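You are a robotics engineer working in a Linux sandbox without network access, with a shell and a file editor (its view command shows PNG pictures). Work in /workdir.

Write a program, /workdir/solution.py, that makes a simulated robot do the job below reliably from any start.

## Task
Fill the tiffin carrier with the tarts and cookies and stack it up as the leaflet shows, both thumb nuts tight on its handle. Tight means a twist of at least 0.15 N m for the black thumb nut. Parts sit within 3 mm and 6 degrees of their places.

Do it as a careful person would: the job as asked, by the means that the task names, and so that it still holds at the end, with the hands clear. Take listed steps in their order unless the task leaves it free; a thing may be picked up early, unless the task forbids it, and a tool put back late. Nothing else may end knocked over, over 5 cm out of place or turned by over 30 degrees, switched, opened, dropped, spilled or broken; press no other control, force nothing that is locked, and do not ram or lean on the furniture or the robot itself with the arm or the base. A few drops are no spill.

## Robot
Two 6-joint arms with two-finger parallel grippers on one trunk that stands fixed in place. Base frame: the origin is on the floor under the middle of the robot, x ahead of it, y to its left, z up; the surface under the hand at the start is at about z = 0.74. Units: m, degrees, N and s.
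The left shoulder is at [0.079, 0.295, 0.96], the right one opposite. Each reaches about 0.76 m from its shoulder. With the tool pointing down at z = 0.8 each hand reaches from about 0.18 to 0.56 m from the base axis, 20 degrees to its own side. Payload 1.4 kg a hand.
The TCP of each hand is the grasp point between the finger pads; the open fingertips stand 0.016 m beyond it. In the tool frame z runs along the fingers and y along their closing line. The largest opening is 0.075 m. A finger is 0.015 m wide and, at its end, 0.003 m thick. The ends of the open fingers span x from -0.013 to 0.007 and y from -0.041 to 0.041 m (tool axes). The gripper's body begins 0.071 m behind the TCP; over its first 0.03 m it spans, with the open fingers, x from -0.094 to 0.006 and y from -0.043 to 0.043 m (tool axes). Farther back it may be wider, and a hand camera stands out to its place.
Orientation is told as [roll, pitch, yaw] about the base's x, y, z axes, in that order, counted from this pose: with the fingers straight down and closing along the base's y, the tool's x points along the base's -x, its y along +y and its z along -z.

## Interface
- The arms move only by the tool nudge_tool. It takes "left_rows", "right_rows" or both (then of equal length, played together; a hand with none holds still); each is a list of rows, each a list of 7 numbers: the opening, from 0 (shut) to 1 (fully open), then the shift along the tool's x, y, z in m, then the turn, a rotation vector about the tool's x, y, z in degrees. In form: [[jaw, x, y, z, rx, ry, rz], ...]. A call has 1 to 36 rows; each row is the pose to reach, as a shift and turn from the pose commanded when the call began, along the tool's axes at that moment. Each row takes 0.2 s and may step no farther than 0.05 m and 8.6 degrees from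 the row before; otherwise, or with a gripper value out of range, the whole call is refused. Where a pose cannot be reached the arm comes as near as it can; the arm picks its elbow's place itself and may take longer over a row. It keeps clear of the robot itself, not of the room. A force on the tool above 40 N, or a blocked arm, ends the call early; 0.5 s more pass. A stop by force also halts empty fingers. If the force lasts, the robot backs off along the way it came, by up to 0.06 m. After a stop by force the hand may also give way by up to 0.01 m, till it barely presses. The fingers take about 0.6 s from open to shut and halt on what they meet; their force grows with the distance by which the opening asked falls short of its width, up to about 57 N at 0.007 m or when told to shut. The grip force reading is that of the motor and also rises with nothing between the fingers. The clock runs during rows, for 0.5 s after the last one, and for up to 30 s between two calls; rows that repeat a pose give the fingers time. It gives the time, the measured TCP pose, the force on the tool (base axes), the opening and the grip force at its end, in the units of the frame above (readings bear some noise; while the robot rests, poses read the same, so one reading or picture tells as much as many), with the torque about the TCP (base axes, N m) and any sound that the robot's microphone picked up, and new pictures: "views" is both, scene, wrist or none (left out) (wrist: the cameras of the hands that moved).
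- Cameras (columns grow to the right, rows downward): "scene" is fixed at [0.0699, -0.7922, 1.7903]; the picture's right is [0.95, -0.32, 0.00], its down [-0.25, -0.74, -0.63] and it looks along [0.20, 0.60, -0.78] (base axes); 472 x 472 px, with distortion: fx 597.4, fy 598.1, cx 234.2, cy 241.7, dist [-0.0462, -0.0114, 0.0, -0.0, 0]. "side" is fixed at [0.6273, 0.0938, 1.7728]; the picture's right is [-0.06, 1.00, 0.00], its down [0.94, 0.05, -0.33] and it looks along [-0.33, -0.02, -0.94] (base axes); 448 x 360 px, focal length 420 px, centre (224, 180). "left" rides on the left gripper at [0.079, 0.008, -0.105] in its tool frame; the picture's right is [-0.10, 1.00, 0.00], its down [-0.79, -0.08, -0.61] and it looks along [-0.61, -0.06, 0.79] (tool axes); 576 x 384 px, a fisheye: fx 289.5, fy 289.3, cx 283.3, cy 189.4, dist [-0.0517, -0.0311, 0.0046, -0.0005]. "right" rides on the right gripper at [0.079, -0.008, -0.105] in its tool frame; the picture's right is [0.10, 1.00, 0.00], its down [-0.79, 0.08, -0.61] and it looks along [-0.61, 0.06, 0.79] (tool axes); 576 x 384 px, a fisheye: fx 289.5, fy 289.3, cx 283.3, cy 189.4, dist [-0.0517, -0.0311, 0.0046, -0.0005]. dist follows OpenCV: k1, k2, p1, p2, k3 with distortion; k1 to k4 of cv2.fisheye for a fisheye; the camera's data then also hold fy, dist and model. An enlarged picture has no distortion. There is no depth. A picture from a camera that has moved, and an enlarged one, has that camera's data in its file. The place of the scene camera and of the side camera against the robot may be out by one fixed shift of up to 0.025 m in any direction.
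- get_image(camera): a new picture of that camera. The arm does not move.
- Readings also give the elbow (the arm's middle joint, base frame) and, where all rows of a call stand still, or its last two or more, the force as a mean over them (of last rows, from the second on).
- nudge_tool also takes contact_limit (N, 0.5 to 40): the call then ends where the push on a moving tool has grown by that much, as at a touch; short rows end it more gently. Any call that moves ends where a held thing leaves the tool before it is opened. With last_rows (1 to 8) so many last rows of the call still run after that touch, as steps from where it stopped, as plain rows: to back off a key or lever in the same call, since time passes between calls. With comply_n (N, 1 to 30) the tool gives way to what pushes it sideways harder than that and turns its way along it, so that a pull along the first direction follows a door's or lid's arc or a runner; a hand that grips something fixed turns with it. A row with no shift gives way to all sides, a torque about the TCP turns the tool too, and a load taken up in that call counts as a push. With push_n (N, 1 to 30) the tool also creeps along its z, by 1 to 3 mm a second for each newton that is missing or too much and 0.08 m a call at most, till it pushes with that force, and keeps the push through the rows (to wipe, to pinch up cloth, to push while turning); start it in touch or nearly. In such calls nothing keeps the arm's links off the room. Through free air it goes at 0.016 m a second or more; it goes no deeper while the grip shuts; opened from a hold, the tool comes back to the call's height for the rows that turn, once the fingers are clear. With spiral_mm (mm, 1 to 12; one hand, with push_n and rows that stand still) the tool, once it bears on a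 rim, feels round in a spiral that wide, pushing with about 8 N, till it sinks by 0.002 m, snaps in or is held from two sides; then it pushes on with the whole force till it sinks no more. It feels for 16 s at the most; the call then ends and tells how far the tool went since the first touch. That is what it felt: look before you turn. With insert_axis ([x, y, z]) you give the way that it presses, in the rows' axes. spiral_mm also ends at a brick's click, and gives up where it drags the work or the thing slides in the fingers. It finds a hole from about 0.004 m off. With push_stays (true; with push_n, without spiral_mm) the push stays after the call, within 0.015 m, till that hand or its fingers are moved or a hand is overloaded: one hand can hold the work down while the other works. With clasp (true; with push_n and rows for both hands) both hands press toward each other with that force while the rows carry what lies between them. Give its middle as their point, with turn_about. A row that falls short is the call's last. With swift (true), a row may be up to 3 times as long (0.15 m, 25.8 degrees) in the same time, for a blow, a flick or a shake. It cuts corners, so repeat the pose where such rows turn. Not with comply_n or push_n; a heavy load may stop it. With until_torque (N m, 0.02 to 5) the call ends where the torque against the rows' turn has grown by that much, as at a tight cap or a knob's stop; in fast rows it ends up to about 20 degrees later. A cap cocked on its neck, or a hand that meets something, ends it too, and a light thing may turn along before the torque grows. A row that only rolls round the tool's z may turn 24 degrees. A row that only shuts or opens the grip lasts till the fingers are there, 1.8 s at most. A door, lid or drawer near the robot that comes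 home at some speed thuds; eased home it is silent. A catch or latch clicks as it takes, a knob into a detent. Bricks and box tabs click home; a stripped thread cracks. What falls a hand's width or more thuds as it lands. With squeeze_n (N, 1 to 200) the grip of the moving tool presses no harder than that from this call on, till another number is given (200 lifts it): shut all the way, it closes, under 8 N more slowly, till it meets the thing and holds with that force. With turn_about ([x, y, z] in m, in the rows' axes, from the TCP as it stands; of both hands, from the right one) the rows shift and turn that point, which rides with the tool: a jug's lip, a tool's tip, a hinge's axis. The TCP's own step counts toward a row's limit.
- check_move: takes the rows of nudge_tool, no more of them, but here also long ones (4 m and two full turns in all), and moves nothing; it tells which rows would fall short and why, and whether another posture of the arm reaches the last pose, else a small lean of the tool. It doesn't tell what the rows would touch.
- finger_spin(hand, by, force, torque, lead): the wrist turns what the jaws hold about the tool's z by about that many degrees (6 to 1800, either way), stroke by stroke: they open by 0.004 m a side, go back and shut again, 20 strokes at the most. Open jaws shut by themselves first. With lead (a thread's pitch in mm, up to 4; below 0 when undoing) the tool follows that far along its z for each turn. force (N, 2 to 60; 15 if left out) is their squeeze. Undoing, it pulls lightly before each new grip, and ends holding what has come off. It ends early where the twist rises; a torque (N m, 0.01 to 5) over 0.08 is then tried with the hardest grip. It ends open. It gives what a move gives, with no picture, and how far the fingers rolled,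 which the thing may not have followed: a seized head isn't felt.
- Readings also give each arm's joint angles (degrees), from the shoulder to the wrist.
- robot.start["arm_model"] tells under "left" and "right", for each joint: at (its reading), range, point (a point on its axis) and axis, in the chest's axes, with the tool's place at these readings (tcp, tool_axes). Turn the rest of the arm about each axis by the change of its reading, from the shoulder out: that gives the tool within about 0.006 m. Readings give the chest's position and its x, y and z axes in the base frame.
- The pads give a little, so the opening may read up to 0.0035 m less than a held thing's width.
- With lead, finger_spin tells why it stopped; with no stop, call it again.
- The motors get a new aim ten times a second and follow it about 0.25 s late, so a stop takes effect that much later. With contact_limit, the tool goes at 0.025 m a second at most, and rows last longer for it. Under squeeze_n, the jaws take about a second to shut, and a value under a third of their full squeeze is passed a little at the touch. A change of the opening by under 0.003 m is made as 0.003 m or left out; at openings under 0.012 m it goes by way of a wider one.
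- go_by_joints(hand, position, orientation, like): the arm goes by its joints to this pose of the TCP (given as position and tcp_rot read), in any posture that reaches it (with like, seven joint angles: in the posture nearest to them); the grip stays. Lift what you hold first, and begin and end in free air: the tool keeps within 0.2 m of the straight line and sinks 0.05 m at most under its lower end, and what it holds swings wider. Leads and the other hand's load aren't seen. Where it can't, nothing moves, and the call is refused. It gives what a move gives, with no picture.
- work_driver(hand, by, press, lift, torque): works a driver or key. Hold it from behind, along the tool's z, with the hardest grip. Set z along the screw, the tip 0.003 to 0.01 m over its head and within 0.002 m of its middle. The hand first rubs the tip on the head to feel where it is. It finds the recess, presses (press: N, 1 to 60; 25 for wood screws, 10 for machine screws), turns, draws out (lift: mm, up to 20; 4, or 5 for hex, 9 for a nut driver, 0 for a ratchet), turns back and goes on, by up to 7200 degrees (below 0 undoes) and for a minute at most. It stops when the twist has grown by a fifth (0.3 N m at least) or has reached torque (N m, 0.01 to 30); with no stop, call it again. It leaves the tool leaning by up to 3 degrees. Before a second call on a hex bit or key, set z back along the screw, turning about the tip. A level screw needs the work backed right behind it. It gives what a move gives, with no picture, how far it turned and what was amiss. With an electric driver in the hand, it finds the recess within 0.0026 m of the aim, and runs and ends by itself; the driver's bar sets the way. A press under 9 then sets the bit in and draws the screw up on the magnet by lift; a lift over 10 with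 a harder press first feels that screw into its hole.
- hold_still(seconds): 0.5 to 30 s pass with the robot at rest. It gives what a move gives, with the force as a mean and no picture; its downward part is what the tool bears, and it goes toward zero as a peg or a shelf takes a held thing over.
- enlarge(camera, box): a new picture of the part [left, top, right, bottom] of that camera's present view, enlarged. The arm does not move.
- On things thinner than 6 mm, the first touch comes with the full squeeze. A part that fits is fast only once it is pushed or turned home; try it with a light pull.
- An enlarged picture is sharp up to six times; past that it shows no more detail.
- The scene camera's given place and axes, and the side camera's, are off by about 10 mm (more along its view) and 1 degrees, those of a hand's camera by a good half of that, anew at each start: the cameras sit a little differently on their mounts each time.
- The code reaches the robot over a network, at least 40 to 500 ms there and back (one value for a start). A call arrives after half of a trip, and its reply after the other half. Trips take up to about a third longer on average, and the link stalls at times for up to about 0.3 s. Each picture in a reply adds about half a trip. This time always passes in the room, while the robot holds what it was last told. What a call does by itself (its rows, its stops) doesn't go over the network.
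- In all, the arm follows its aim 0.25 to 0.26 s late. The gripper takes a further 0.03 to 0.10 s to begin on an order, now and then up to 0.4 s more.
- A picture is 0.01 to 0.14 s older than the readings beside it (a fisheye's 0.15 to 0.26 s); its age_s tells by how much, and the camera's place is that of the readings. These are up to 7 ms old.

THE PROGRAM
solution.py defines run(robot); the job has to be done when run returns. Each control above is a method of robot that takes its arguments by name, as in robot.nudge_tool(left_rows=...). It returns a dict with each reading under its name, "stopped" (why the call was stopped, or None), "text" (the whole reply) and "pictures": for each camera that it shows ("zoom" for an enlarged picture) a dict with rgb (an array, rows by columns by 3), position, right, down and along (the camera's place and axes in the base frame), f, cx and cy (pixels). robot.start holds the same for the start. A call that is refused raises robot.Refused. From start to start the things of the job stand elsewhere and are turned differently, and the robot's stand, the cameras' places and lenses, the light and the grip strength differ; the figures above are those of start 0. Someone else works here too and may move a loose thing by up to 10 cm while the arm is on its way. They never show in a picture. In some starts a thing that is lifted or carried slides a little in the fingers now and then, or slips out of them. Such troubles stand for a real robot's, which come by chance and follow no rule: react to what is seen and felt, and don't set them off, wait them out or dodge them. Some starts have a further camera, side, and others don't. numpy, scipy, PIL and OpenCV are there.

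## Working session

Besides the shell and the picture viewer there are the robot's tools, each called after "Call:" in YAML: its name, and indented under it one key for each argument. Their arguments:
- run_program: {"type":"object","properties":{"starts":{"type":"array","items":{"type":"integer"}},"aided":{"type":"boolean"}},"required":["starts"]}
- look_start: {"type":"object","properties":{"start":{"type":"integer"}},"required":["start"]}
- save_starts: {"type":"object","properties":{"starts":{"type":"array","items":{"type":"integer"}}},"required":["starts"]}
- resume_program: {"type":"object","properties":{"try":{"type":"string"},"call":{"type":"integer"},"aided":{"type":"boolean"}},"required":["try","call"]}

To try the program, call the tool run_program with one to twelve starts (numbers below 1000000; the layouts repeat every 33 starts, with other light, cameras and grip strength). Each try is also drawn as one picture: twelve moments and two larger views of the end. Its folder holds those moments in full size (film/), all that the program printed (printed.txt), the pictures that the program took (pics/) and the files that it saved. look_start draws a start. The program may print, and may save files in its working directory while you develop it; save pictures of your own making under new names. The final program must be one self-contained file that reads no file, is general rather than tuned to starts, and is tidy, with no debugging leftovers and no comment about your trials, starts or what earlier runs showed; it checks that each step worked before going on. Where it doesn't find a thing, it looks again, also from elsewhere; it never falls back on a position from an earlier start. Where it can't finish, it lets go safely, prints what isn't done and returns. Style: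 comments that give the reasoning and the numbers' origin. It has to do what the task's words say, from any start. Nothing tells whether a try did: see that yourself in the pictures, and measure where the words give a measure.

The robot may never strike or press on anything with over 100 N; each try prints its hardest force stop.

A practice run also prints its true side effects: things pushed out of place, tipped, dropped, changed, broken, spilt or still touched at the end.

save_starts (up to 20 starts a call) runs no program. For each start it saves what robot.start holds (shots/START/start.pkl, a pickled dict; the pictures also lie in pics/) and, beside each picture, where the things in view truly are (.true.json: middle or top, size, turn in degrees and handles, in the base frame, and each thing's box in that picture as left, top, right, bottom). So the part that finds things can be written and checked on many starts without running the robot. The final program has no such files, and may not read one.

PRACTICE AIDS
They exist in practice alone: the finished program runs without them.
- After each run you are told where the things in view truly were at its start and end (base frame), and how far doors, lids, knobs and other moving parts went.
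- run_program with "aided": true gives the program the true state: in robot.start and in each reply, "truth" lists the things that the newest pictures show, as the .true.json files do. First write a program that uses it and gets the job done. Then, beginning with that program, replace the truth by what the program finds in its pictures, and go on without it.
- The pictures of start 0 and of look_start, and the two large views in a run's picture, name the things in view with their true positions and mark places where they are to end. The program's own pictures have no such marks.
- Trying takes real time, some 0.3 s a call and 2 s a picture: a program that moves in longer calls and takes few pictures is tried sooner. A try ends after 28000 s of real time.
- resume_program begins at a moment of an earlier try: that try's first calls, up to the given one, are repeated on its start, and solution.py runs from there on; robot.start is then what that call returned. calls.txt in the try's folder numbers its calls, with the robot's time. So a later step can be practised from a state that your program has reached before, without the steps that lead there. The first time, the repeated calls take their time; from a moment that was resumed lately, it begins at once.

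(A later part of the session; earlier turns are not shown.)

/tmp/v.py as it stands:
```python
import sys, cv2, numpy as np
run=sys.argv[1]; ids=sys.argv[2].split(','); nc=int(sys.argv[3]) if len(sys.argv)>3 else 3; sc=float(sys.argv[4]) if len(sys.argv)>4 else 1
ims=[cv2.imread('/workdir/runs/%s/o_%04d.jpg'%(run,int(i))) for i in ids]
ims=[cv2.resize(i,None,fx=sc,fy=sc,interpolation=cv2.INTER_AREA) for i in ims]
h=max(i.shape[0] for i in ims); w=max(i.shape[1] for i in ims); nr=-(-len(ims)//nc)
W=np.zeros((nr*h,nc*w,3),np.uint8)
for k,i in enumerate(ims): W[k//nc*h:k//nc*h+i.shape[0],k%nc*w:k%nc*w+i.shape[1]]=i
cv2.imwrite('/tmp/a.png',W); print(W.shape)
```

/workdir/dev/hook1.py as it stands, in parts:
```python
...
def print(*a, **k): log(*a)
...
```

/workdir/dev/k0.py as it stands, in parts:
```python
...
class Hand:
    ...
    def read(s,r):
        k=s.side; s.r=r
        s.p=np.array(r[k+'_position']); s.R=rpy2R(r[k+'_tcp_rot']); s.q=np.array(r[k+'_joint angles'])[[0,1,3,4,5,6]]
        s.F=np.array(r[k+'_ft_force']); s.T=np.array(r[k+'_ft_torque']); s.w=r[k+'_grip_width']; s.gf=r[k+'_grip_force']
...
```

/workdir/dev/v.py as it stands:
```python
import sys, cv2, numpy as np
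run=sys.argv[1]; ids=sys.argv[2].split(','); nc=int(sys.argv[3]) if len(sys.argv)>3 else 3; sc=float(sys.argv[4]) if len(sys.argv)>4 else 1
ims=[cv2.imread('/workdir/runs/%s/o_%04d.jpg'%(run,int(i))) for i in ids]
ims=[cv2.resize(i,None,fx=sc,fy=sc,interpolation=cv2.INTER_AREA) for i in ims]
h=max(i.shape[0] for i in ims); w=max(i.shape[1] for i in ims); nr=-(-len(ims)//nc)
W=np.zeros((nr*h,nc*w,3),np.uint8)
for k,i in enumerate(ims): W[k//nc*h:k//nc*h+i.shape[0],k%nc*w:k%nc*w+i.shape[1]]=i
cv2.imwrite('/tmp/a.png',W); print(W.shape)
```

```bash
cd /workdir; cat > /tmp/holds.py <<'E'
import glob,re,numpy as np,collections
H=[]
for d in sorted(glob.glob('runs/04[6-9]_*')+glob.glob('runs/05[4-7]_*')):
    try: L=open(d+'/calls.log').read().split('\n')
    except: continue
    if d[5:8]=='048': continue
    cur={}
    for l in L:
        m=re.match(r'(\d+) (\w+) rows (\d+) pos .* F \[(.*?)\] w (\S+) gf (\S+) ?(.*)',l)
        if not m: continue
        n,s,w,g=int(m[1]),m[2],float(m[5]),float(m[6])
        if "'squeeze_n': 1.9" in m[7] or "'squeeze_n': 1.8" in m[7]:
            cur[s]=[d[5:],n,[w],[g],[n],[eval(m[4])]]; H.append(cur[s]); continue
        if s in cur:
            if w>cur[s][2][0]+3 or w>31 or w<12: del cur[s]
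            else: cur[s][2].append(w); cur[s][3].append(g); cur[s][4].append(n); cur[s][5].append(eval(m[4]))
print(len(H))
bins=collections.defaultdict(list)
for h in H: bins[min(max(round(h[2][0]*2)/2,21),28)].append(h)
for b in sorted(bins):
    hs=bins[b]; re_=[h for h in hs if min(h[2])<h[2][0]-1]
    print(b,len(hs),'meanF %.2f'%np.mean([np.mean(h[3][:4]) for h in hs]),'reclose',len(re_),[min(h[2]) for h in re_][:14])
for h in H:
    if min(h[2])<h[2][0]-1 and h[2][0]>24:
        k=next(i for i,w in enumerate(h[2]) if w<h[2][0]-1)
        print(h[0],h[4][k],'k',k,'w',h[2][0],'->',h[2][k],'meanF %.2f'%np.mean(h[3][:k]),'F after %.1f'%h[3][k],'force',h[5][k])
E
python /tmp/holds.py
```

```text
928
21 17 meanF 6.02 reclose 0 []
21.5 1 meanF 7.92 reclose 1 [17.9]
22.0 1 meanF 6.97 reclose 1 [20.9]
22.5 6 meanF 5.05 reclose 2 [20.7, 18.6]
23.0 8 meanF 5.54 reclose 1 [20.3]
23.5 19 meanF 5.27 reclose 1 [22.1]
24.0 21 meanF 4.92 reclose 0 []
24.5 87 meanF 3.64 reclose 1 [18.6]
25.0 346 meanF 3.27 reclose 4 [23.1, 20.1, 21.1, 21.6]
25.5 107 meanF 2.79 reclose 1 [23.8]
26.0 31 meanF 1.82 reclose 0 []
26.5 176 meanF 1.73 reclose 5 [22.0, 12.9, 12.2, 22.9, 25.4]
27.0 89 meanF 1.45 reclose 10 [23.8, 17.8, 24.4, 19.4, 23.7, 23.9, 23.8, 23.7, 23.9, 19.6]
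27.5 12 meanF 1.28 reclose 3 [22.9, 26.0, 23.8]
28 7 meanF 1.53 reclose 4 [26.4, 25.2, 14.8, 22.3]
047_start101 223 k 1 w 25.0 -> 23.1 meanF 3.00 F after 6.3 force (-0.2, -0.4, -2.2)
047_start102 830 k 9 w 27.4 -> 22.9 meanF 1.17 F after 5.1 force (0.0, 0.2, -0.9)
047_start104 290 k 1 w 24.3 -> 22.8 meanF 3.70 F after 14.3 force (1.8, 1.5, -1.3)
047_start126 134 k 2 w 26.6 -> 22.8 meanF 1.55 F after 7.4 force (1.6, -0.6, -0.2)
047_start126 337 k 2 w 26.6 -> 12.9 meanF 1.00 F after 0.1 force (-6.9, 0.0, -0.6)
049_start138 855 k 1 w 27.3 -> 26.0 meanF 0.90 F after 2.1 force (-0.5, 0.8, -0.6)
049_start141 689 k 7 w 27.0 -> 23.8 meanF 1.43 F after 5.4 force (-3.9, 4.8, 8.5)
049_start141 843 k 1 w 30.2 -> 26.4 meanF 2.20 F after 2.2 force (-0.2, -0.3, -1.3)
049_start141 1084 k 7 w 26.4 -> 12.2 meanF 1.80 F after 0.0 force (2.4, -0.8, -0.4)
049_start141 1155 k 1 w 28.7 -> 25.2 meanF 1.10 F after 2.9 force (0.0, -0.3, -0.6)
049_start142 715 k 1 w 24.9 -> 20.1 meanF 13.30 F after 6.6 force (-0.4, -0.5, -1.8)
049_start156 1042 k 1 w 27.0 -> 17.8 meanF 1.20 F after 0.1 force (-0.9, 1.5, -2.5)
055_start186 497 k 3 w 26.6 -> 22.9 meanF 1.53 F after 13.9 force (-0.8, -2.0, -0.9)
055_start186 1016 k 1 w 27.8 -> 14.8 meanF 1.10 F after 0.1 force (2.3, 1.4, -0.6)
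055_start194 680 k 1 w 25.1 -> 21.1 meanF 3.00 F after 15.1 force (-3.4, 1.6, -0.1)
056_start166 102 k 1 w 25.4 -> 23.8 meanF 2.20 F after 3.6 force (9.8, 3.0, 0.1)
056_start186 808 k 1 w 27.0 -> 24.4 meanF 1.50 F after 4.1 force (-0.6, -0.5, -1.9)
056_start199 203 k 11 w 27.0 -> 19.4 meanF 1.29 F after 1.0 force (-3.5, -3.3, -0.1)
056_start203 474 k 8 w 27.3 -> 23.8 meanF 1.24 F after 5.0 force (0.1, 1.4, 0.4)
056_start209 232 k 4 w 26.9 -> 23.7 meanF 1.47 F after 5.2 force (-0.1, 0.1, 0.1)
056_start220 177 k 3 w 26.7 -> 25.4 meanF 1.43 F after 2.2 force (-1.2, 0.0, -0.4)
056_start220 270 k 3 w 27.0 -> 23.9 meanF 1.17 F after 4.8 force (-0.1, 0.5, 0.1)
057_start238 494 k 5 w 27.0 -> 23.8 meanF 1.42 F after 5.0 force (0.1, -0.9, 2.3)
057_start253 282 k 4 w 27.1 -> 23.7 meanF 1.35 F after 5.7 force (0.9, 0.1, 0.1)
057_start253 510 k 2 w 27.1 -> 23.9 meanF 1.50 F after 4.7 force (1.3, -0.8, -3.0)
057_start253 655 k 12 w 26.9 -> 19.6 meanF 1.27 F after 5.7 force (3.0, 3.2, 0.7)
057_start253 1117 k 1 w 29.0 -> 22.3 meanF 1.80 F after 2.1 force (-0.2, 0.2, -1.4)
057_start256 353 k 1 w 24.9 -> 21.6 meanF 3.20 F after 5.6 force (-0.7, -0.5, -1.2)
```

```bash
cd /workdir; sed -n 574,583p runs/057_start258/log.txt | cut -c1-200; sed -n '/^8[23][0-9] /p;/^98[0-9] /p;/^99[0-9] /p;/^100[0-2] /p' runs/057_start258/calls.log | cut -c1-130; ls runs/057_start258/o_* | awk -F_ '{print $NF}' | tr '\n' ' ' | grep -o "0\?9[89][0-9]\|100[0-9]\|083[0-9]" | tr '\n' ' '; sed -n 1,74p src/d_arm.py
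```

```text
 978 pick cashew at 708.0 12.0 740.0 lean 0 left cost 218.1 yaw -25 tilt 55 -> 395.6 150.4 815.2 lean 0 yaw -41 tilt 55
   983 examine cashew doubt 0.05 -> cashew lean 2 score 0.63 lead 0.25 d 7.8 -5.5 5.3 (0.4s)
 983 pick cashew at 716.1 6.3 745.3 lean 2 right cost 126.5 yaw 24 tilt 56 -> 316.0 -48.1 740.0 lean 0 yaw 55 tilt 55
   989 fit cashew 0.70 d -11.8 6.4 -0.2 0.7 -0.9 0.0
   994 fit cashew 0.68 d -0.2 0.2 -0.0 0.3 -0.3 -0.0
   1000 fit cashew 0.78 d -0.3 0.5 0.3 0.2 0.2 -0.0
  [1001 nudge_tool] stopped in row 3 (right hand): the held thing left the tool; the commanded pose is now the measured one
   1001 grip 0.0 -> 0.3 F 0.0
   1002 grip 41.4 -> 41.7 F 0.0
Setback with the four cashew pastries: the fingers did not close on the cashew.
820 right rows 3 pos [0.4359, 0.1408, 0.8387] rot [0.8, -31.2, 43.4] F [0.8, 0.0, -1.2] w 35.1 gf 0.0 
821 right rows 4 pos [0.4345, 0.1403, 0.8469] rot [0.8, -30.9, 43.5] F [-5.4, -6.7, -1.7] w 35.1 gf 0.1 
822 right rows 3 pos [0.4356, 0.1401, 0.8506] rot [0.9, -31.3, 43.4] F [-0.8, -1.2, -0.7] w 32.1 gf 0.1 
823 right rows 15 pos [0.4348, 0.1423, 0.8835] rot [0.9, -31.3, 43.5] F [0.4, -0.7, 0.2] w 32.1 gf 0.2 
826 right rows 36 pos [0.2047, -0.4653, 0.9666] rot [0.0, 1.1, -51.0] F [-0.3, -1.1, 0.4] w 32.1 gf 0.1 
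827 right rows 3 pos [0.205, -0.4648, 0.9667] rot [0.0, 1.1, -50.9] F [0.1, 0.2, -0.9] w 32.1 gf 0.0 
828 left rows 36 pos [0.6944, 0.0223, 0.7925] rot [2.3, -50.5, -27.6] F [0.6, -1.3, -0.2] w 41.7 gf 0.1 
829 left rows 3 pos [0.6929, 0.0195, 0.7934] rot [2.3, -50.7, -27.8] F [6.2, -1.9, -2.1] w 41.7 gf 0.1 
832 left rows 5 pos [0.6838, 0.0263, 0.8608] rot [2.6, -52.7, -27.9] F [2.1, -2.1, -0.3] w 41.7 gf 0.0 
833 left rows 6 pos [0.6305, 0.0945, 0.8428] rot [0.1, -35.3, -30.9] F [-7.9, 2.3, -0.4] w 37.8 gf 0.0 
834 left rows 14 pos [0.6382, 0.0912, 0.7963] rot [1.1, -38.2, -31.5] F [0.1, 0.1, 0.8] w 37.8 gf 0.0 
837 left rows 10 pos [0.6408, 0.0909, 0.7991] rot [0.4, -38.2, -31.1] F [-1.4, 1.1, 0.1] w 37.8 gf 0.1 
980 left rows 14 pos [0.6745, 0.0294, 0.9045] rot [2.0, -51.3, -27.3] F [-1.0, 0.5, -0.3] w 41.1 gf 0.0 
981 left rows 16 pos [0.695, 0.0216, 0.7923] rot [2.6, -50.8, -27.7] F [4.4, -2.3, -0.6] w 41.1 gf 0.1 
984 left rows 36 pos [0.2026, 0.4519, 0.9677] rot [0.3, 3.8, 48.4] F [2.2, 0.8, 2.5] w 41.1 gf 0.1 
985 left rows 3 pos [0.2019, 0.4516, 0.968] rot [0.3, 3.9, 48.4] F [-0.6, -0.6, -0.7] w 41.1 gf 0.1 
986 right rows 36 pos [0.6971, 0.0003, 0.8092] rot [-1.8, -54.2, 25.3] F [2.6, 0.3, -0.9] w 42.0 gf 0.0 
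987 right rows 4 pos [0.6973, -0.0016, 0.8042] rot [-1.8, -54.2, 25.2] F [0.5, 1.1, -0.1] w 42.0 gf 0.1 
990 right rows 15 pos [0.6947, 0.01, 0.7758] rot [2.1, -54.7, 22.3] F [5.1, 2.5, -3.2] w 42.0 gf 0.0 
991 right rows 10 pos [0.6963, 0.0074, 0.7852] rot [2.3, -55.7, 22.1] F [-2.6, -2.8, 0.3] w 42.0 gf 0.0 
992 right rows 10 pos [0.6929, 0.0083, 0.779] rot [2.3, -55.0, 22.0] F [-2.1, -0.7, -0.1] w 42.0 gf 0.2 
995 right rows 13 pos [0.6937, 0.0089, 0.7624] rot [2.2, -54.4, 22.2] F [-1.9, -0.4, 1.5] w 42.0 gf 0.1 
996 right rows 10 pos [0.6906, 0.0079, 0.7637] rot [2.0, -54.0, 22.4] F [-0.1, -0.5, -0.4] w 42.0 gf 0.0 
997 right rows 10 pos [0.6936, 0.0091, 0.7692] rot [2.0, -54.7, 22.2] F [-2.8, -0.3, 1.1] w 42.0 gf 0.1 
998 right rows 10 pos [0.6912, 0.0066, 0.7609] rot [1.4, -54.0, 22.5] F [0.1, -1.0, 0.4] w 42.0 gf 0.1 
999 right rows 10 pos [0.6909, 0.0075, 0.7614] rot [1.9, -54.3, 22.7] F [9.8, 4.5, -3.1] w 42.0 gf 0.1 
1001 right rows 3 pos [0.6925, 0.0073, 0.7656] rot [2.0, -54.6, 22.5] F [-1.3, -0.7, -0.1] w 0.3 gf 0.0 {'squeeze_n': 1.9}
1002 right rows 3 pos [0.6924, 0.0074, 0.7657] rot [2.0, -54.6, 22.5] F [-0.3, -0.1, 0.1] w 41.7 gf 0.0 
0831 0836 0839 0983 0989 0994 1000 # ---------------------------------------------------------------------------------------------
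# The arms.
# ---------------------------------------------------------------------------------------------
JOINTS = [0, 1, 3, 4, 5, 6]  # the third of the seven readings is no joint on this arm
BENT_ELBOW = 20.0  # the elbow reads 14 degrees when straight; near that it is slow to answer
FRICTION = np.array([0.2, 0.3, 0.22, 0.22, 0.22, 0.22])  # degrees that each joint trails its aim by, as read
# A sway of the aims that dies away leaves each joint in the middle of that band; with these signs the
# joints' sways mostly cancel at the fingers.
SHAKE = np.outer([0.5, -0.5, 0.4, -0.35, 0.3, -0.25, 0.2, -0.1, 0], [1, 1, -1, 1, 1, 1])


class Kinematics:
    """A waist, three parallel pitch joints, a wrist swing and a roll; the last two axes meet."""

    def __init__(self, model, chest):
        self.at = np.array(model["at"], float)[JOINTS]
        self.limits = np.array(model["range"], float)[JOINTS]
        self.limits[2, 0] = BENT_ELBOW
        self.points = points = np.array(model["point"], float)[JOINTS] + chest
        self.axes = unit(np.array(model["axis"], float)[JOINTS])
        self.home = shift(*(np.array(model["tcp"]) + chest))
        self.home[:3, :3] = Rotation.from_matrix(np.array(model["tool_axes"]).T).as_matrix()
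        self.waist = points[0]
        wrist = points[5] + self.axes[5] * ((points[4] - points[5]) @ self.axes[5])
        self.wrist = apply(inv(self.home), wrist)
        out = np.cross(self.axes[1], UP)
        shoulder, elbow, bend, end = (complex((p - self.waist) @ out, p[2]) for p in (*points[1:4], wrist))
        self.shoulder, self.links = shoulder, (abs(elbow - shoulder), abs(bend - elbow), abs(end - bend))
        self.signs = np.sign([self.axes[0, 2], -1, 1, 1, self.axes[4] @ out, -self.axes[5, 2]])
        self.zero = np.zeros(6)
        self.zero = self.solve(self.home) - self.at

    def forward(self, angles):
        T = np.eye(4)
        for point, axis, angle in zip(self.points, self.axes, angles - self.at):
            joint = turn(*axis * angle)
            joint[:3, 3] = point - joint[:3, :3] @ point
            T = T @ joint
        return T @ self.home

    def solve(self, T):
        """The joint angles, elbow up, for one tool pose or many; out of reach the arm is straight."""
        x, y, fingers = T[..., :3, 0], T[..., :3, 1], T[..., :3, 2]
        wrist = T[..., :3, :3] @ self.wrist + T[..., :3, 3]
        level = (wrist - self.waist) * [1, 1, 0]
        out = unit(level)
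        left = np.cross(UP, out)
        swing_axis = unit(np.cross(fingers, left))
        pitch = np.arctan2(fingers[..., 2], dot(fingers, out))  # the last link points the way the fingers do
        upper, fore, last = self.links
        reach = norm(level) + 1j * wrist[..., 2] - last * np.exp(1j * pitch) - self.shoulder
        elbow = np.arccos(np.clip((abs(reach) ** 2 - upper ** 2 - fore ** 2) / (2 * upper * fore), -1, 1))
        rise = np.angle(reach) + np.arctan2(fore * np.sin(elbow), upper + fore * np.cos(elbow))
        angles = [np.arctan2(out[..., 1], out[..., 0]), rise, elbow, rise - elbow - pitch,
                  np.arcsin(dot(fingers, left)), np.arctan2(dot(y, swing_axis), -dot(x, swing_axis))]
        return np.degrees(np.stack(angles, -1)) * self.signs - self.zero


class Arm:
    """One arm with its gripper and its camera. Its poses are true ones, as far as it is calibrated."""

    def __init__(self, robot, side):
        self.robot, self.side = robot, side
        self.kin = Kinematics(robot.start["arm_model"][side], np.array(robot.start["chest position"]))
        self.load = self.held = None  # the part in the hand, and its pose in the tool frame
        self.grasp = self.origin = None  # how it was taken, and from where
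        self.looks = 0  # how often it has been seen there
        self.take(robot.start)
        self.opening = OPEN
        self.lead = np.zeros(6)  # how far each joint's aim is ahead of the joint
        self.snags = []  # postures that it could not get to, or could not see from
        self.lens = View(robot.start["pictures"][side], np.eye(4))
        self.mount = self.told_mount = inv(self.read) @ reported_camera(robot.start["pictures"][side])
        self.set_errors(np.zeros(9))
```

```bash
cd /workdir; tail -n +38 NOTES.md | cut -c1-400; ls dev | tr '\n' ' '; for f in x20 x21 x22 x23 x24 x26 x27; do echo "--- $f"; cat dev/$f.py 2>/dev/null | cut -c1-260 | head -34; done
```

```text
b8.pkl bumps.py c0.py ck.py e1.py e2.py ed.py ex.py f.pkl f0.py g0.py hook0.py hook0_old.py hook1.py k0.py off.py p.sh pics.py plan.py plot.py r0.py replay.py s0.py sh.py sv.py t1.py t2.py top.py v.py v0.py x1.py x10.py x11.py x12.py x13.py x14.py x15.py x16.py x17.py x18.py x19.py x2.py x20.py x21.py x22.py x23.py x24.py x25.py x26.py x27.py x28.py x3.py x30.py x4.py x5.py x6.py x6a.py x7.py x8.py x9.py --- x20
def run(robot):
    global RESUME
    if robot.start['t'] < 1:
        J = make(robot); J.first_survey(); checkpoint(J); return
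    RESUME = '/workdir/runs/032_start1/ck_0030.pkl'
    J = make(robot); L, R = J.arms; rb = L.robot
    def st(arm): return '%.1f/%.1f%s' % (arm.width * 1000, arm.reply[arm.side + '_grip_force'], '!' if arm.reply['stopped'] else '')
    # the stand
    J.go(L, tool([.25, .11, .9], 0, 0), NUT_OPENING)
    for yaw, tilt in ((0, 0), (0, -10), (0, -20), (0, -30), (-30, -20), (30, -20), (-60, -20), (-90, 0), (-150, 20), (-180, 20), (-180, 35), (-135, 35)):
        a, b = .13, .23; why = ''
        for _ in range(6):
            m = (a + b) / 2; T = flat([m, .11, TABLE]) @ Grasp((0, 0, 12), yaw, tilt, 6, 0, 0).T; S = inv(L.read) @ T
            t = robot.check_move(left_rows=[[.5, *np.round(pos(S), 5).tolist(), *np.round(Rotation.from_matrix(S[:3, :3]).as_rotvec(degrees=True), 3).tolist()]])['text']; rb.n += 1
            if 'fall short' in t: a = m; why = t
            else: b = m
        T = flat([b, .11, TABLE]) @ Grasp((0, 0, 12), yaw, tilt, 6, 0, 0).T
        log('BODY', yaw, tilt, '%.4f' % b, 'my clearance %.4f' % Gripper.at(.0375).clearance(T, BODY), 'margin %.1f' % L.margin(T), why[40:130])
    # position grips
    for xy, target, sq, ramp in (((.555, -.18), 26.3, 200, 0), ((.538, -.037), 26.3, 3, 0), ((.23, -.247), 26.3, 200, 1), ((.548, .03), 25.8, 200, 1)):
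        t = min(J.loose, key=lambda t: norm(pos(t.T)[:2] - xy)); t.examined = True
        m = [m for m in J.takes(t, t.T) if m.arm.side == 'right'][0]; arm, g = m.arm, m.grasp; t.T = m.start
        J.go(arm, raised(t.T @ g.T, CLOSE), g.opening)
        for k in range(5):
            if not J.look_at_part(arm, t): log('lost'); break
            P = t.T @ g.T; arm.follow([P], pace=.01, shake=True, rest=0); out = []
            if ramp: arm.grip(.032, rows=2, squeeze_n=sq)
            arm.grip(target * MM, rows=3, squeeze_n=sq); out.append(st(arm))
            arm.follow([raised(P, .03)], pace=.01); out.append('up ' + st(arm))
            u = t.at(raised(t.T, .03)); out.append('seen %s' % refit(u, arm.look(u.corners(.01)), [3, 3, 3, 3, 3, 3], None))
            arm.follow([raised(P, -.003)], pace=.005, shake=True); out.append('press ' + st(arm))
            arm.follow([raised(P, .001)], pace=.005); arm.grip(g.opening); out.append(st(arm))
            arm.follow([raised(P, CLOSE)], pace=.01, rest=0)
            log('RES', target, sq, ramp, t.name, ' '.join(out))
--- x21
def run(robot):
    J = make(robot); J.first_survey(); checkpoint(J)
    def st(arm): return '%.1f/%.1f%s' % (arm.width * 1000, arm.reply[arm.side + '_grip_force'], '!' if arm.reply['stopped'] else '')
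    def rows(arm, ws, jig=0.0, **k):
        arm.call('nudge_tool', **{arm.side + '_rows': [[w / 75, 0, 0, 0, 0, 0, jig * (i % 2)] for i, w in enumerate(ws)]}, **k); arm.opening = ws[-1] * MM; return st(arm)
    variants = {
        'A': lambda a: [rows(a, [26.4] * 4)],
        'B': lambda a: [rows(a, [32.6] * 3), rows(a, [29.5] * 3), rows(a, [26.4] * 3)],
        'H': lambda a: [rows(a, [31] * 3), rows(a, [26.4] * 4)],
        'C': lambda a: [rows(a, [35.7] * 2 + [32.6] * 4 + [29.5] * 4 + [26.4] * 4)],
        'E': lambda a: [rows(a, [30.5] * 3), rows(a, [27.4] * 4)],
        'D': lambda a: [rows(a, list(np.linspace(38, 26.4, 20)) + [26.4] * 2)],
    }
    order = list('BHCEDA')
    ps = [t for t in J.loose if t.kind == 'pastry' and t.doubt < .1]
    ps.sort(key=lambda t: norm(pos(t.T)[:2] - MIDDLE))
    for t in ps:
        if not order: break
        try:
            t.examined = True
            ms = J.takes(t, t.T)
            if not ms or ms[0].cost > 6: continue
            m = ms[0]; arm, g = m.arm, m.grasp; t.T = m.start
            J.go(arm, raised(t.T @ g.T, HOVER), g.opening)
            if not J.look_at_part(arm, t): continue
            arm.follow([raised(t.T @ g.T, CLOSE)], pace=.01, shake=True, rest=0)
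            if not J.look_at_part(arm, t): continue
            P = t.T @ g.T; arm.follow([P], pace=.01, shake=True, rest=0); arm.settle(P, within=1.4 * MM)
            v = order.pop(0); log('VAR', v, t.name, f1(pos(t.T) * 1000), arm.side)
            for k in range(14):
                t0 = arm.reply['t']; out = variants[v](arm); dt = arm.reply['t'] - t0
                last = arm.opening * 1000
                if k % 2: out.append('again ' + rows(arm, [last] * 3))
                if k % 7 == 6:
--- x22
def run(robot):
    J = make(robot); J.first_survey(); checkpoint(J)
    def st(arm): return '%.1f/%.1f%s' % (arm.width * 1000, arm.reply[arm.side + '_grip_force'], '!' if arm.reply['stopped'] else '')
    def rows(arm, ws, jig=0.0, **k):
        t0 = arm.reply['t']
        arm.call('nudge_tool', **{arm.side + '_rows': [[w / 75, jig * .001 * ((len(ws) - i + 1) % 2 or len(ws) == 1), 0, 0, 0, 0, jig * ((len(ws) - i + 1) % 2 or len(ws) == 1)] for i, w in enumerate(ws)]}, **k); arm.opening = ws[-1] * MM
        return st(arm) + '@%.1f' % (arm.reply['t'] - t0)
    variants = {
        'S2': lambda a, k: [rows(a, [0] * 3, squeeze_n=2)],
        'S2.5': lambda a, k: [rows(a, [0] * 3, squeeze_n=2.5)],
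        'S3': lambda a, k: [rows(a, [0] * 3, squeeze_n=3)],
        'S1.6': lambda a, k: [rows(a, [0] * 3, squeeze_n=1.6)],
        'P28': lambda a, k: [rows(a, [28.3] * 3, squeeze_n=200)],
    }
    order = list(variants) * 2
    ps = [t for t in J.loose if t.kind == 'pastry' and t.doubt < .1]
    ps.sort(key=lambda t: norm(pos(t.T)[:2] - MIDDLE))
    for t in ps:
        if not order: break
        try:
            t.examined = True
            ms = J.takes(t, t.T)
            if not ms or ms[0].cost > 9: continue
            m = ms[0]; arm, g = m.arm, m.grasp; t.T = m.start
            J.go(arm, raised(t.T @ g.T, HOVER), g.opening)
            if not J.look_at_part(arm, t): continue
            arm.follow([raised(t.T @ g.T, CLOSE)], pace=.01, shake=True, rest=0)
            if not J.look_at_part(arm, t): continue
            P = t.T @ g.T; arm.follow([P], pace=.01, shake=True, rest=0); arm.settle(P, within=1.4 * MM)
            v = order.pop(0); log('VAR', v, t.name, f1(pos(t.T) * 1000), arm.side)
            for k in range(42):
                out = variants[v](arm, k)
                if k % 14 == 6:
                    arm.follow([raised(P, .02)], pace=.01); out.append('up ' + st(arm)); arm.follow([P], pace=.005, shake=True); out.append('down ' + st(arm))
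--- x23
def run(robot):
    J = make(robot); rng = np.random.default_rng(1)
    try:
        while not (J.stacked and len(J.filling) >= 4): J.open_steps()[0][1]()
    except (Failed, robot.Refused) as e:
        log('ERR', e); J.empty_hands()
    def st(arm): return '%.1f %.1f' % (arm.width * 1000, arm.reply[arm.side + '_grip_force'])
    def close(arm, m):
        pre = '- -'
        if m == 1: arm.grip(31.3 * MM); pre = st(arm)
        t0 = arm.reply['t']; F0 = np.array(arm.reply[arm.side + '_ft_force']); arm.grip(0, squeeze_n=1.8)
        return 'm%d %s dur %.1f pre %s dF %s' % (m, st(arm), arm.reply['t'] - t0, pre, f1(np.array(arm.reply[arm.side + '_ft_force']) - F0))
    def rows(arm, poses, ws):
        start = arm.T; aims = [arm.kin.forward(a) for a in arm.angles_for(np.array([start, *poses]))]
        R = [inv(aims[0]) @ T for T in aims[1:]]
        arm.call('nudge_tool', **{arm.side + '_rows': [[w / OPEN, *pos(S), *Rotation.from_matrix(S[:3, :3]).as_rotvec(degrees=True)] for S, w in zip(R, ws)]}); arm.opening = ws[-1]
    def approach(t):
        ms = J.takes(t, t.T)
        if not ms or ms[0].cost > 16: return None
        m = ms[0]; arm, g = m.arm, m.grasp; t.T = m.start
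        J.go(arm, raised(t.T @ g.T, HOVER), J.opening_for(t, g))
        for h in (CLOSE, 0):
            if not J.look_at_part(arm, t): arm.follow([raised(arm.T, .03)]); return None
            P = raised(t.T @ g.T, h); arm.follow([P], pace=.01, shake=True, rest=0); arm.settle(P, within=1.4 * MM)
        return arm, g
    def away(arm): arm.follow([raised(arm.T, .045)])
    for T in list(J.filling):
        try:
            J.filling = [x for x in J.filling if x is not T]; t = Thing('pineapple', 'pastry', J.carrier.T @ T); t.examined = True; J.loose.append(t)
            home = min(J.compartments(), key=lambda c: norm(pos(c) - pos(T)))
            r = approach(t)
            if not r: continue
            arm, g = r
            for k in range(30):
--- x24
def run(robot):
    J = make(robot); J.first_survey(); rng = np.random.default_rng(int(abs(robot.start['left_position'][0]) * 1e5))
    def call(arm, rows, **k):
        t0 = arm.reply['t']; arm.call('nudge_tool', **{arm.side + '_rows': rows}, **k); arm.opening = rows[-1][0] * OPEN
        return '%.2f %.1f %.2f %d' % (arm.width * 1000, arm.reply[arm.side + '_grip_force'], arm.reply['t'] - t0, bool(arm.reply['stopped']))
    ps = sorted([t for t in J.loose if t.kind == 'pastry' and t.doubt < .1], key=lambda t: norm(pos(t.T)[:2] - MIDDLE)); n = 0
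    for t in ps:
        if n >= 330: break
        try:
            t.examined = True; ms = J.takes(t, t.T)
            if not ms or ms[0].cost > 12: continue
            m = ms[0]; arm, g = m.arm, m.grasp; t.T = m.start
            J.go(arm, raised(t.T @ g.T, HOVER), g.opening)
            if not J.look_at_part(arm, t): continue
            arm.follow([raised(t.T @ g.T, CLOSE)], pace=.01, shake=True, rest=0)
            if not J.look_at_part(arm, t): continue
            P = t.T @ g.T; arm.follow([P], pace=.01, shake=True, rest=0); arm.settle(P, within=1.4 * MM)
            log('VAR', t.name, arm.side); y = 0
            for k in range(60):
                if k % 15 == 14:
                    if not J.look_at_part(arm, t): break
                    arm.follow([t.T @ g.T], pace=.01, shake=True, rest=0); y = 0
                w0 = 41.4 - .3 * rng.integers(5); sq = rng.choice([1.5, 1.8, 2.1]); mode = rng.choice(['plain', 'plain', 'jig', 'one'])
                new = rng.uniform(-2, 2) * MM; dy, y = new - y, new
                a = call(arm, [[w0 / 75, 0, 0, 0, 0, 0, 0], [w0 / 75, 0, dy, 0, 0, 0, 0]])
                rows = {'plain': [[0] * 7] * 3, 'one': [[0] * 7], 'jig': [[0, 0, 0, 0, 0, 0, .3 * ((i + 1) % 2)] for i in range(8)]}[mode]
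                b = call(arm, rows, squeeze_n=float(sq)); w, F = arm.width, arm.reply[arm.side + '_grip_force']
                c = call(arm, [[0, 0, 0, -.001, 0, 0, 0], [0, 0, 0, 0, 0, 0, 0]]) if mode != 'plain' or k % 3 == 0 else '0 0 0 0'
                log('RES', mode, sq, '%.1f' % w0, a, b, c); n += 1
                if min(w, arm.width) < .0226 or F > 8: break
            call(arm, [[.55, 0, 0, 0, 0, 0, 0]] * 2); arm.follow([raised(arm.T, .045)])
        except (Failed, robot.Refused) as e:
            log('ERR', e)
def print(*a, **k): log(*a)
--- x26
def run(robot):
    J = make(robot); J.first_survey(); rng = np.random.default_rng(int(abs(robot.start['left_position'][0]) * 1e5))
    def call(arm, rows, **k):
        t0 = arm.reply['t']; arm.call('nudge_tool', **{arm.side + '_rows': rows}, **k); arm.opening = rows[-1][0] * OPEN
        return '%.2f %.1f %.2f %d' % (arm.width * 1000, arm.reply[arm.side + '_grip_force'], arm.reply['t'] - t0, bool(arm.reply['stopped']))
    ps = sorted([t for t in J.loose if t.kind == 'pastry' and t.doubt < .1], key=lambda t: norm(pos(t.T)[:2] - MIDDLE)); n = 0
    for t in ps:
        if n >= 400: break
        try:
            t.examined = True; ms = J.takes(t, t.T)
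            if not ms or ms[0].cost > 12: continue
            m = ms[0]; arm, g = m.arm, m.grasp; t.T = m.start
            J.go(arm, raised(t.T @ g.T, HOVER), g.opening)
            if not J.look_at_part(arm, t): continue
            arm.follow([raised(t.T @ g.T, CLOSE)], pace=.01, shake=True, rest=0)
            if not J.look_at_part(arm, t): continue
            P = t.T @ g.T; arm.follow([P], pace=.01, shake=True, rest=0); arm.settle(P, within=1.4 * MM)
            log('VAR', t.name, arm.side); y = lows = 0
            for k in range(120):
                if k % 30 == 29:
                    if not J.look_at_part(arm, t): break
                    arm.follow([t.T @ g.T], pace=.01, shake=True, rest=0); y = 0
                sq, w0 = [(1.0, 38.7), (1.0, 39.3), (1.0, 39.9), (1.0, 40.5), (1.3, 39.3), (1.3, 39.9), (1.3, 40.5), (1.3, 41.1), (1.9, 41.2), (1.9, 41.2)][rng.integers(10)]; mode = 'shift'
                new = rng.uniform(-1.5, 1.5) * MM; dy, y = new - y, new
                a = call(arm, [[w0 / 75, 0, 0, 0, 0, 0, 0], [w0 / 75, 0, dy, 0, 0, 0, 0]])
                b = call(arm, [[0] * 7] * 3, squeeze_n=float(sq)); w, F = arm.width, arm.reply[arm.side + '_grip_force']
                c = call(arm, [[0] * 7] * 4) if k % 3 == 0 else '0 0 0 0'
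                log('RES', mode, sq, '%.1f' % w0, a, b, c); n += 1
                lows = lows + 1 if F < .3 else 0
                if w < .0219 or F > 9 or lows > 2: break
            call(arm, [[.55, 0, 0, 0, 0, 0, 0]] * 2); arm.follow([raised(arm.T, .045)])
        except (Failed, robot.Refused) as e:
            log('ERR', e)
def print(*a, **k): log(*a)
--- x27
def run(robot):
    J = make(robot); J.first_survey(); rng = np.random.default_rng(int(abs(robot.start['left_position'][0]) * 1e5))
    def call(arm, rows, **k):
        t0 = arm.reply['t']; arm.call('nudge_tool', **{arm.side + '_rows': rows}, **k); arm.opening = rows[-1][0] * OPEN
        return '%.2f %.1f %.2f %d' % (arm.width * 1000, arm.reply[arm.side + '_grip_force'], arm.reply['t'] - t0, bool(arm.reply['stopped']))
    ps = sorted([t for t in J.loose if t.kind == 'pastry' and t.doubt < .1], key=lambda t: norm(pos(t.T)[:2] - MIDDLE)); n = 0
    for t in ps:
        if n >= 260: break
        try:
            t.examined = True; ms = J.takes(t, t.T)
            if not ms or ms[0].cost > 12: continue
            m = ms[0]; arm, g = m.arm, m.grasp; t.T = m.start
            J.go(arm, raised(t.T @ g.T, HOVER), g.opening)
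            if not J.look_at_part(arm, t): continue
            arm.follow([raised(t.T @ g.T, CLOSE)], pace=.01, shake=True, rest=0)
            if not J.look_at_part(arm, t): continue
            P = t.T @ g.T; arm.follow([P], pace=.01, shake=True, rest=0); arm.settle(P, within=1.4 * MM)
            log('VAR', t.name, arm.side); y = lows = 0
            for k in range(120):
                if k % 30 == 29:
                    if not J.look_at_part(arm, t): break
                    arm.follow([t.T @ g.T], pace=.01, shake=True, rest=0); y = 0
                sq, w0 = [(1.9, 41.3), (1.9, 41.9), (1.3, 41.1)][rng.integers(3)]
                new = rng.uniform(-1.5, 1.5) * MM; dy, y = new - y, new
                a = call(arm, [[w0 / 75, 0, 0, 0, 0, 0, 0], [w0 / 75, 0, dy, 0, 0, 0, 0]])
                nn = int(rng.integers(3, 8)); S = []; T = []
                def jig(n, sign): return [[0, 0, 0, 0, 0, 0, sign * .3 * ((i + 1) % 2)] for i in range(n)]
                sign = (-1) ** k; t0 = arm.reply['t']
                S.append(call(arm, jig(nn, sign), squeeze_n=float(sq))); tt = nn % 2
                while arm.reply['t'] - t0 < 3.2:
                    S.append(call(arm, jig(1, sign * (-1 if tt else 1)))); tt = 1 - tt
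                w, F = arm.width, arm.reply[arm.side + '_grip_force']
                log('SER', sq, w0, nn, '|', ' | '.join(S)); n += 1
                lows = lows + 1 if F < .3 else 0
```

```bash
cd /workdir; python dev/v.py 057_start258 983,989,994,1000 4 0.6; cp /tmp/a.png /tmp/b.png
```

```text
(346, 1384, 3)
```

View /tmp/b.png

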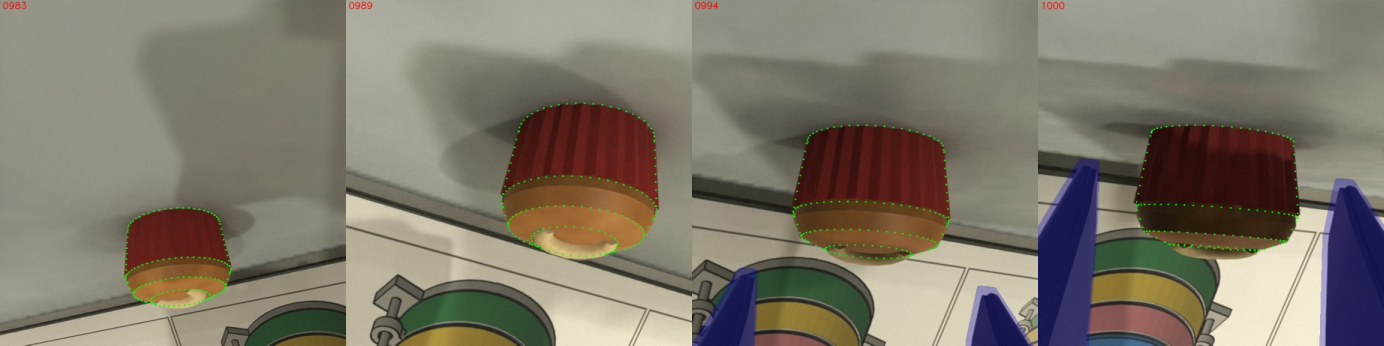

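```bash
cd /workdir; grep -h "RES" runs/03[5-9]_*/log.txt runs/036*/printed.txt 2>/dev/null | cut -c1-150 | head -22; echo; for r in 040 041 042; do ls -d runs/${r}_* | wc -l; done; grep -h "^VAR\|^RES" $(ls runs/04[01]_*/log.txt | head -1) | cut -c1-130 | head -50
```

```text
RES 26.3 200 0 chocolate 26.3/1.8! up 26.3/1.7 seen False press 26.3/2.5 41.4/0.0
RES 26.3 200 0 chocolate 26.6/1.8 up 26.6/1.4 seen False press 26.6/1.8 41.8/0.0
RES 26.3 200 0 chocolate 25.9/2.2! up 25.9/2.3 seen False press 25.9/2.6 41.8/0.0
RES 26.3 200 0 chocolate 26.3/1.8! up 26.3/2.2 seen False press 26.3/1.8 41.0/0.0
RES 26.3 200 0 chocolate 26.6/1.0 up 26.6/1.9 seen False press 26.6/1.5 41.4/0.1
RES 26.3 3 0 pineapple 25.2/2.6! up 25.2/2.7 seen False press 25.2/3.6 41.0/0.2
RES 26.3 3 0 pineapple 24.8/6.9! up 26.6/0.1 seen False press 26.6/0.1 41.8/0.1
RES 26.3 3 0 pineapple 25.9/0.2 up 25.9/0.3 seen False press 25.6/0.5 41.8/0.0
RES 26.3 3 0 pineapple 26.6/0.1 up 26.6/0.1 seen False press 26.6/0.0 41.8/0.1
RES 26.3 3 0 pineapple 27.0/0.2 up 27.0/0.1 seen False press 27.0/0.1 41.0/0.1
RES 26.3 200 1 cashew 26.3/1.5! up 26.3/1.8 seen True press 26.3/2.9 41.4/0.1
RES 26.3 200 1 cashew 26.6/2.0 up 26.6/2.0 seen True press 26.6/1.5 41.8/0.1
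RES 26.3 200 1 cashew 25.6/3.1! up 25.6/2.6 seen True press 25.6/2.8 41.8/0.1
RES 26.3 200 1 cashew 25.9/2.1! up 25.9/2.2 seen True press 25.9/2.4 41.8/0.1
RES 26.3 200 1 cashew 25.9/1.8! up 25.9/2.6 seen True press 25.9/2.0 41.8/0.1
RES 25.8 200 1 pineapple 26.3/1.8 up 26.3/2.5 seen False press 26.3/1.8 41.0/0.0
RES 25.8 200 1 pineapple 25.6/3.0! up 25.6/3.1 seen False press 25.6/3.5 41.4/0.0
RES 25.8 200 1 pineapple 25.9/2.7! up 25.9/1.9 seen False press 25.9/2.8 41.8/0.1
RES 25.8 200 1 pineapple 26.3/2.4 up 26.3/1.7 seen False press 26.3/2.5 41.0/0.0
RES 25.8 200 1 pineapple 25.2/3.1! up 25.2/3.4 seen False press 25.2/2.8 41.0/0.1

10
5
5
VAR B pineapple 538.4 -38.7 743.0 right
RES B 4.0s 33.1/0.0 29.2/0.0 25.6/1.9!
RES B 4.4s 32.4/0.1 29.5/0.1 25.9/2.7 again 25.9/2.0
RES B 4.0s 32.8/0.1 29.9/0.0 26.3/2.2!
RES B 4.4s 32.4/0.0 29.2/0.5 25.6/2.2 again 25.6/2.8
RES B 3.8s 32.8/0.1 29.5/0.2 25.6/2.3!
RES B 3.9s 32.8/0.0 29.5/0.0 25.6/2.4! again 25.6/2.4
RES B 3.7s 32.8/0.1 29.5/0.0 25.9/1.8! up 25.9/2.7 down 25.9/2.2
RES B 4.0s 32.8/0.2 29.9/0.0 25.9/2.5! again 25.9/2.7
RES B 4.1s 33.1/0.2 29.2/0.1 25.6/2.9
RES B 4.1s 32.8/0.1 29.5/0.1 26.3/1.2! again 26.3/1.8
RES B 4.0s 32.4/0.0 29.2/0.5 25.9/2.4!
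RES B 4.2s 32.8/0.1 29.9/0.2 25.6/2.5 again 25.6/2.5
RES B 4.4s 32.4/0.1 29.5/0.1 25.9/2.2
RES B 4.0s 32.8/0.1 29.9/0.1 25.9/2.3! again 25.9/1.9 up 25.9/2.3 down 25.9/2.5
VAR H pineapple 547.9 29.9 744.3 right
RES H 3.2s 31.0/0.1 26.3/1.7!
RES H 3.1s 31.3/0.1 26.6/2.1 again 26.6/1.8
RES H 2.6s 30.6/0.1 25.9/2.6!
RES H 2.9s 31.0/0.1 26.3/1.8! again 26.3/1.8
RES H 3.3s 31.3/0.0 26.6/1.7
RES H 2.5s 30.6/0.0 25.6/3.2! again 25.6/2.9
RES H 2.6s 30.6/0.0 25.2/2.8! up 25.2/3.3 down 25.2/3.4
RES H 2.8s 31.0/0.0 26.3/2.1! again 26.3/1.6
RES H 3.2s 31.3/0.1 26.6/1.6
RES H 2.5s 30.6/0.0 25.6/2.5! again 25.6/2.2
RES H 2.7s 30.6/0.1 25.9/1.8!
RES H 2.7s 31.0/0.0 25.9/1.8! again 25.9/2.8
RES H 2.7s 31.0/0.0 26.3/2.0!
RES H 2.9s 31.3/0.0 26.6/1.5! again 26.6/1.5 up 26.6/1.4 down 26.6/1.1
VAR C cashew 336.3 -158.3 749.6 right
RES C 4.1s 25.2/3.1
RES C 3.7s 25.6/2.2 again 25.6/2.2
RES C 4.0s 25.2/2.9
RES C 3.0s 25.9/2.2! again 25.9/3.0
RES C 3.2s 25.6/3.3!
RES C 3.2s 25.9/2.3! again 25.9/2.9
RES C 3.3s 25.6/2.9! up 25.6/3.2 down 25.6/2.4
RES C 3.0s 25.9/2.0! again 25.9/2.3
RES C 3.7s 25.6/3.1
RES C 3.3s 25.9/2.3! again 25.9/2.5
RES C 3.9s 25.6/2.8
RES C 3.3s 25.9/2.4! again 25.9/2.5
RES C 3.3s 25.6/2.6!
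RES C 3.3s 25.9/2.6! again 25.9/2.3 up 25.9/2.7 down 25.9/1.9
VAR E pineapple 623.9 -93.7 743.6 right
RES E 2.6s 31.0/0.1 27.4/1.6!
RES E 2.7s 30.2/0.0 27.4/1.3! again 27.4/0.9
RES E 2.8s 30.2/0.0 27.7/1.2
RES E 2.6s 30.6/0.0 26.3/1.6! again 26.3/2.2
```

```bash
cd /workdir; grep -h "^SER" runs/053_*/log.txt | awk '$2==1.9' | python -c "
import sys
L=[l.split('|') for l in sys.stdin]
print(len(L))
def ws(l): return [tuple(map(float,p.split()[:3])) for p in l[1:]]
bad=[l for l in L if min(w[0] for w in ws(l))<24.3]
print(len(bad))
for l in bad[:40]: print(l[0],' '.join('%.1f/%.1f@%.1f'%w for w in ws(l)))
" | cut -c1-150
```

```text
736
64
SER 1.9 41.9 3  29.0/7.7@1.1 23.6/5.2@1.6 23.6/5.8@0.8
SER 1.9 41.9 3  28.3/6.2@1.2 27.0/12.9@0.9 22.5/5.8@1.3
SER 1.9 41.3 5  26.6/2.4@1.5 22.1/5.9@1.4 19.6/5.8@1.3
SER 1.9 41.9 7  24.1/4.2@2.0 24.1/4.3@0.8 24.1/4.4@0.7
SER 1.9 41.9 7  24.1/4.2@1.9 24.1/3.9@0.8 24.1/4.5@0.8
SER 1.9 41.9 4  27.3/1.5@1.4 24.1/4.7@0.8 24.1/4.6@0.8 24.1/5.3@0.8
SER 1.9 41.9 7  24.0/4.6@1.9 24.1/4.7@0.8 24.1/4.7@0.8
SER 1.9 41.9 7  24.1/3.8@2.0 24.1/4.4@0.8 24.1/4.2@0.8
SER 1.9 41.9 5  27.4/1.1@1.5 23.6/4.7@1.6 23.7/5.8@0.8
SER 1.9 41.3 5  26.8/1.6@1.6 23.4/5.9@1.3 23.4/5.4@0.7
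SER 1.9 41.9 3  27.9/3.6@1.2 24.1/4.3@0.8 24.1/4.4@0.8 24.1/4.0@0.8
SER 1.9 41.9 5  26.4/1.3@1.6 22.9/3.5@1.3 22.8/2.4@0.8
SER 1.9 41.3 3  27.5/4.7@1.3 20.6/10.4@1.9
SER 1.9 41.3 6  23.9/4.9@2.3 23.9/4.9@0.9
SER 1.9 41.3 6  23.1/16.1@2.5 21.2/6.0@1.4
SER 1.9 41.9 7  22.7/7.8@2.6 22.3/5.4@1.3
SER 1.9 41.9 6  24.1/4.1@1.9 23.9/2.9@0.8 23.9/2.4@0.9
SER 1.9 41.9 4  27.5/3.0@1.5 23.5/3.1@0.8 23.7/3.9@0.9 23.7/3.3@0.8
SER 1.9 41.3 6  21.8/6.5@2.3 21.8/5.0@1.4
SER 1.9 41.9 5  26.2/1.1@1.5 22.0/4.5@1.3 22.0/4.6@0.7
SER 1.9 41.3 6  25.5/1.3@1.8 22.4/4.0@1.2 22.4/4.0@0.8
SER 1.9 41.9 3  26.2/3.8@1.2 21.7/5.8@1.3 21.7/5.8@0.7 21.7/6.0@0.8
SER 1.9 41.9 6  22.0/6.2@2.4 19.4/16.5@1.3
SER 1.9 41.9 5  27.4/1.7@1.5 23.6/5.9@1.3 23.2/5.6@0.8
SER 1.9 41.3 4  27.4/1.7@1.4 23.2/5.3@1.3 23.2/5.3@0.7
SER 1.9 41.9 4  27.7/2.0@1.3 23.6/4.5@1.3 23.6/4.6@0.7
SER 1.9 41.9 3  28.1/4.7@1.1 22.8/12.7@1.3 22.4/5.4@1.3
SER 1.9 41.3 4  26.2/2.7@1.4 21.3/18.5@1.4 17.9/3.2@1.3
SER 1.9 41.3 7  23.9/4.8@2.5 23.9/4.4@0.7
SER 1.9 41.3 6  21.7/7.3@2.3 21.3/6.1@0.8 21.3/6.1@0.7
SER 1.9 41.9 7  23.9/4.3@1.9 23.9/4.6@0.8 23.9/4.3@0.8
SER 1.9 41.9 6  23.7/5.7@2.7 23.7/5.8@1.1
SER 1.9 41.9 3  27.8/2.9@1.6 24.2/4.8@1.1 24.2/4.7@1.1
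SER 1.9 41.9 7  24.2/4.2@2.3 24.2/4.9@1.1
SER 1.9 41.3 3  26.7/2.5@1.5 23.1/4.7@1.1 23.1/4.8@1.2
SER 1.9 41.3 4  26.4/1.3@1.7 23.1/4.8@1.2 23.1/5.1@1.1
SER 1.9 41.9 6  24.2/9.7@2.1 23.3/4.2@1.2
SER 1.9 41.9 3  27.0/3.5@1.9 23.3/4.7@1.2 23.3/4.2@1.1
SER 1.9 41.3 4  26.9/0.6@1.8 23.7/4.1@1.1 23.7/4.1@1.1
SER 1.9 41.9 7  23.1/8.0@2.8 18.5/18.1@1.7
```

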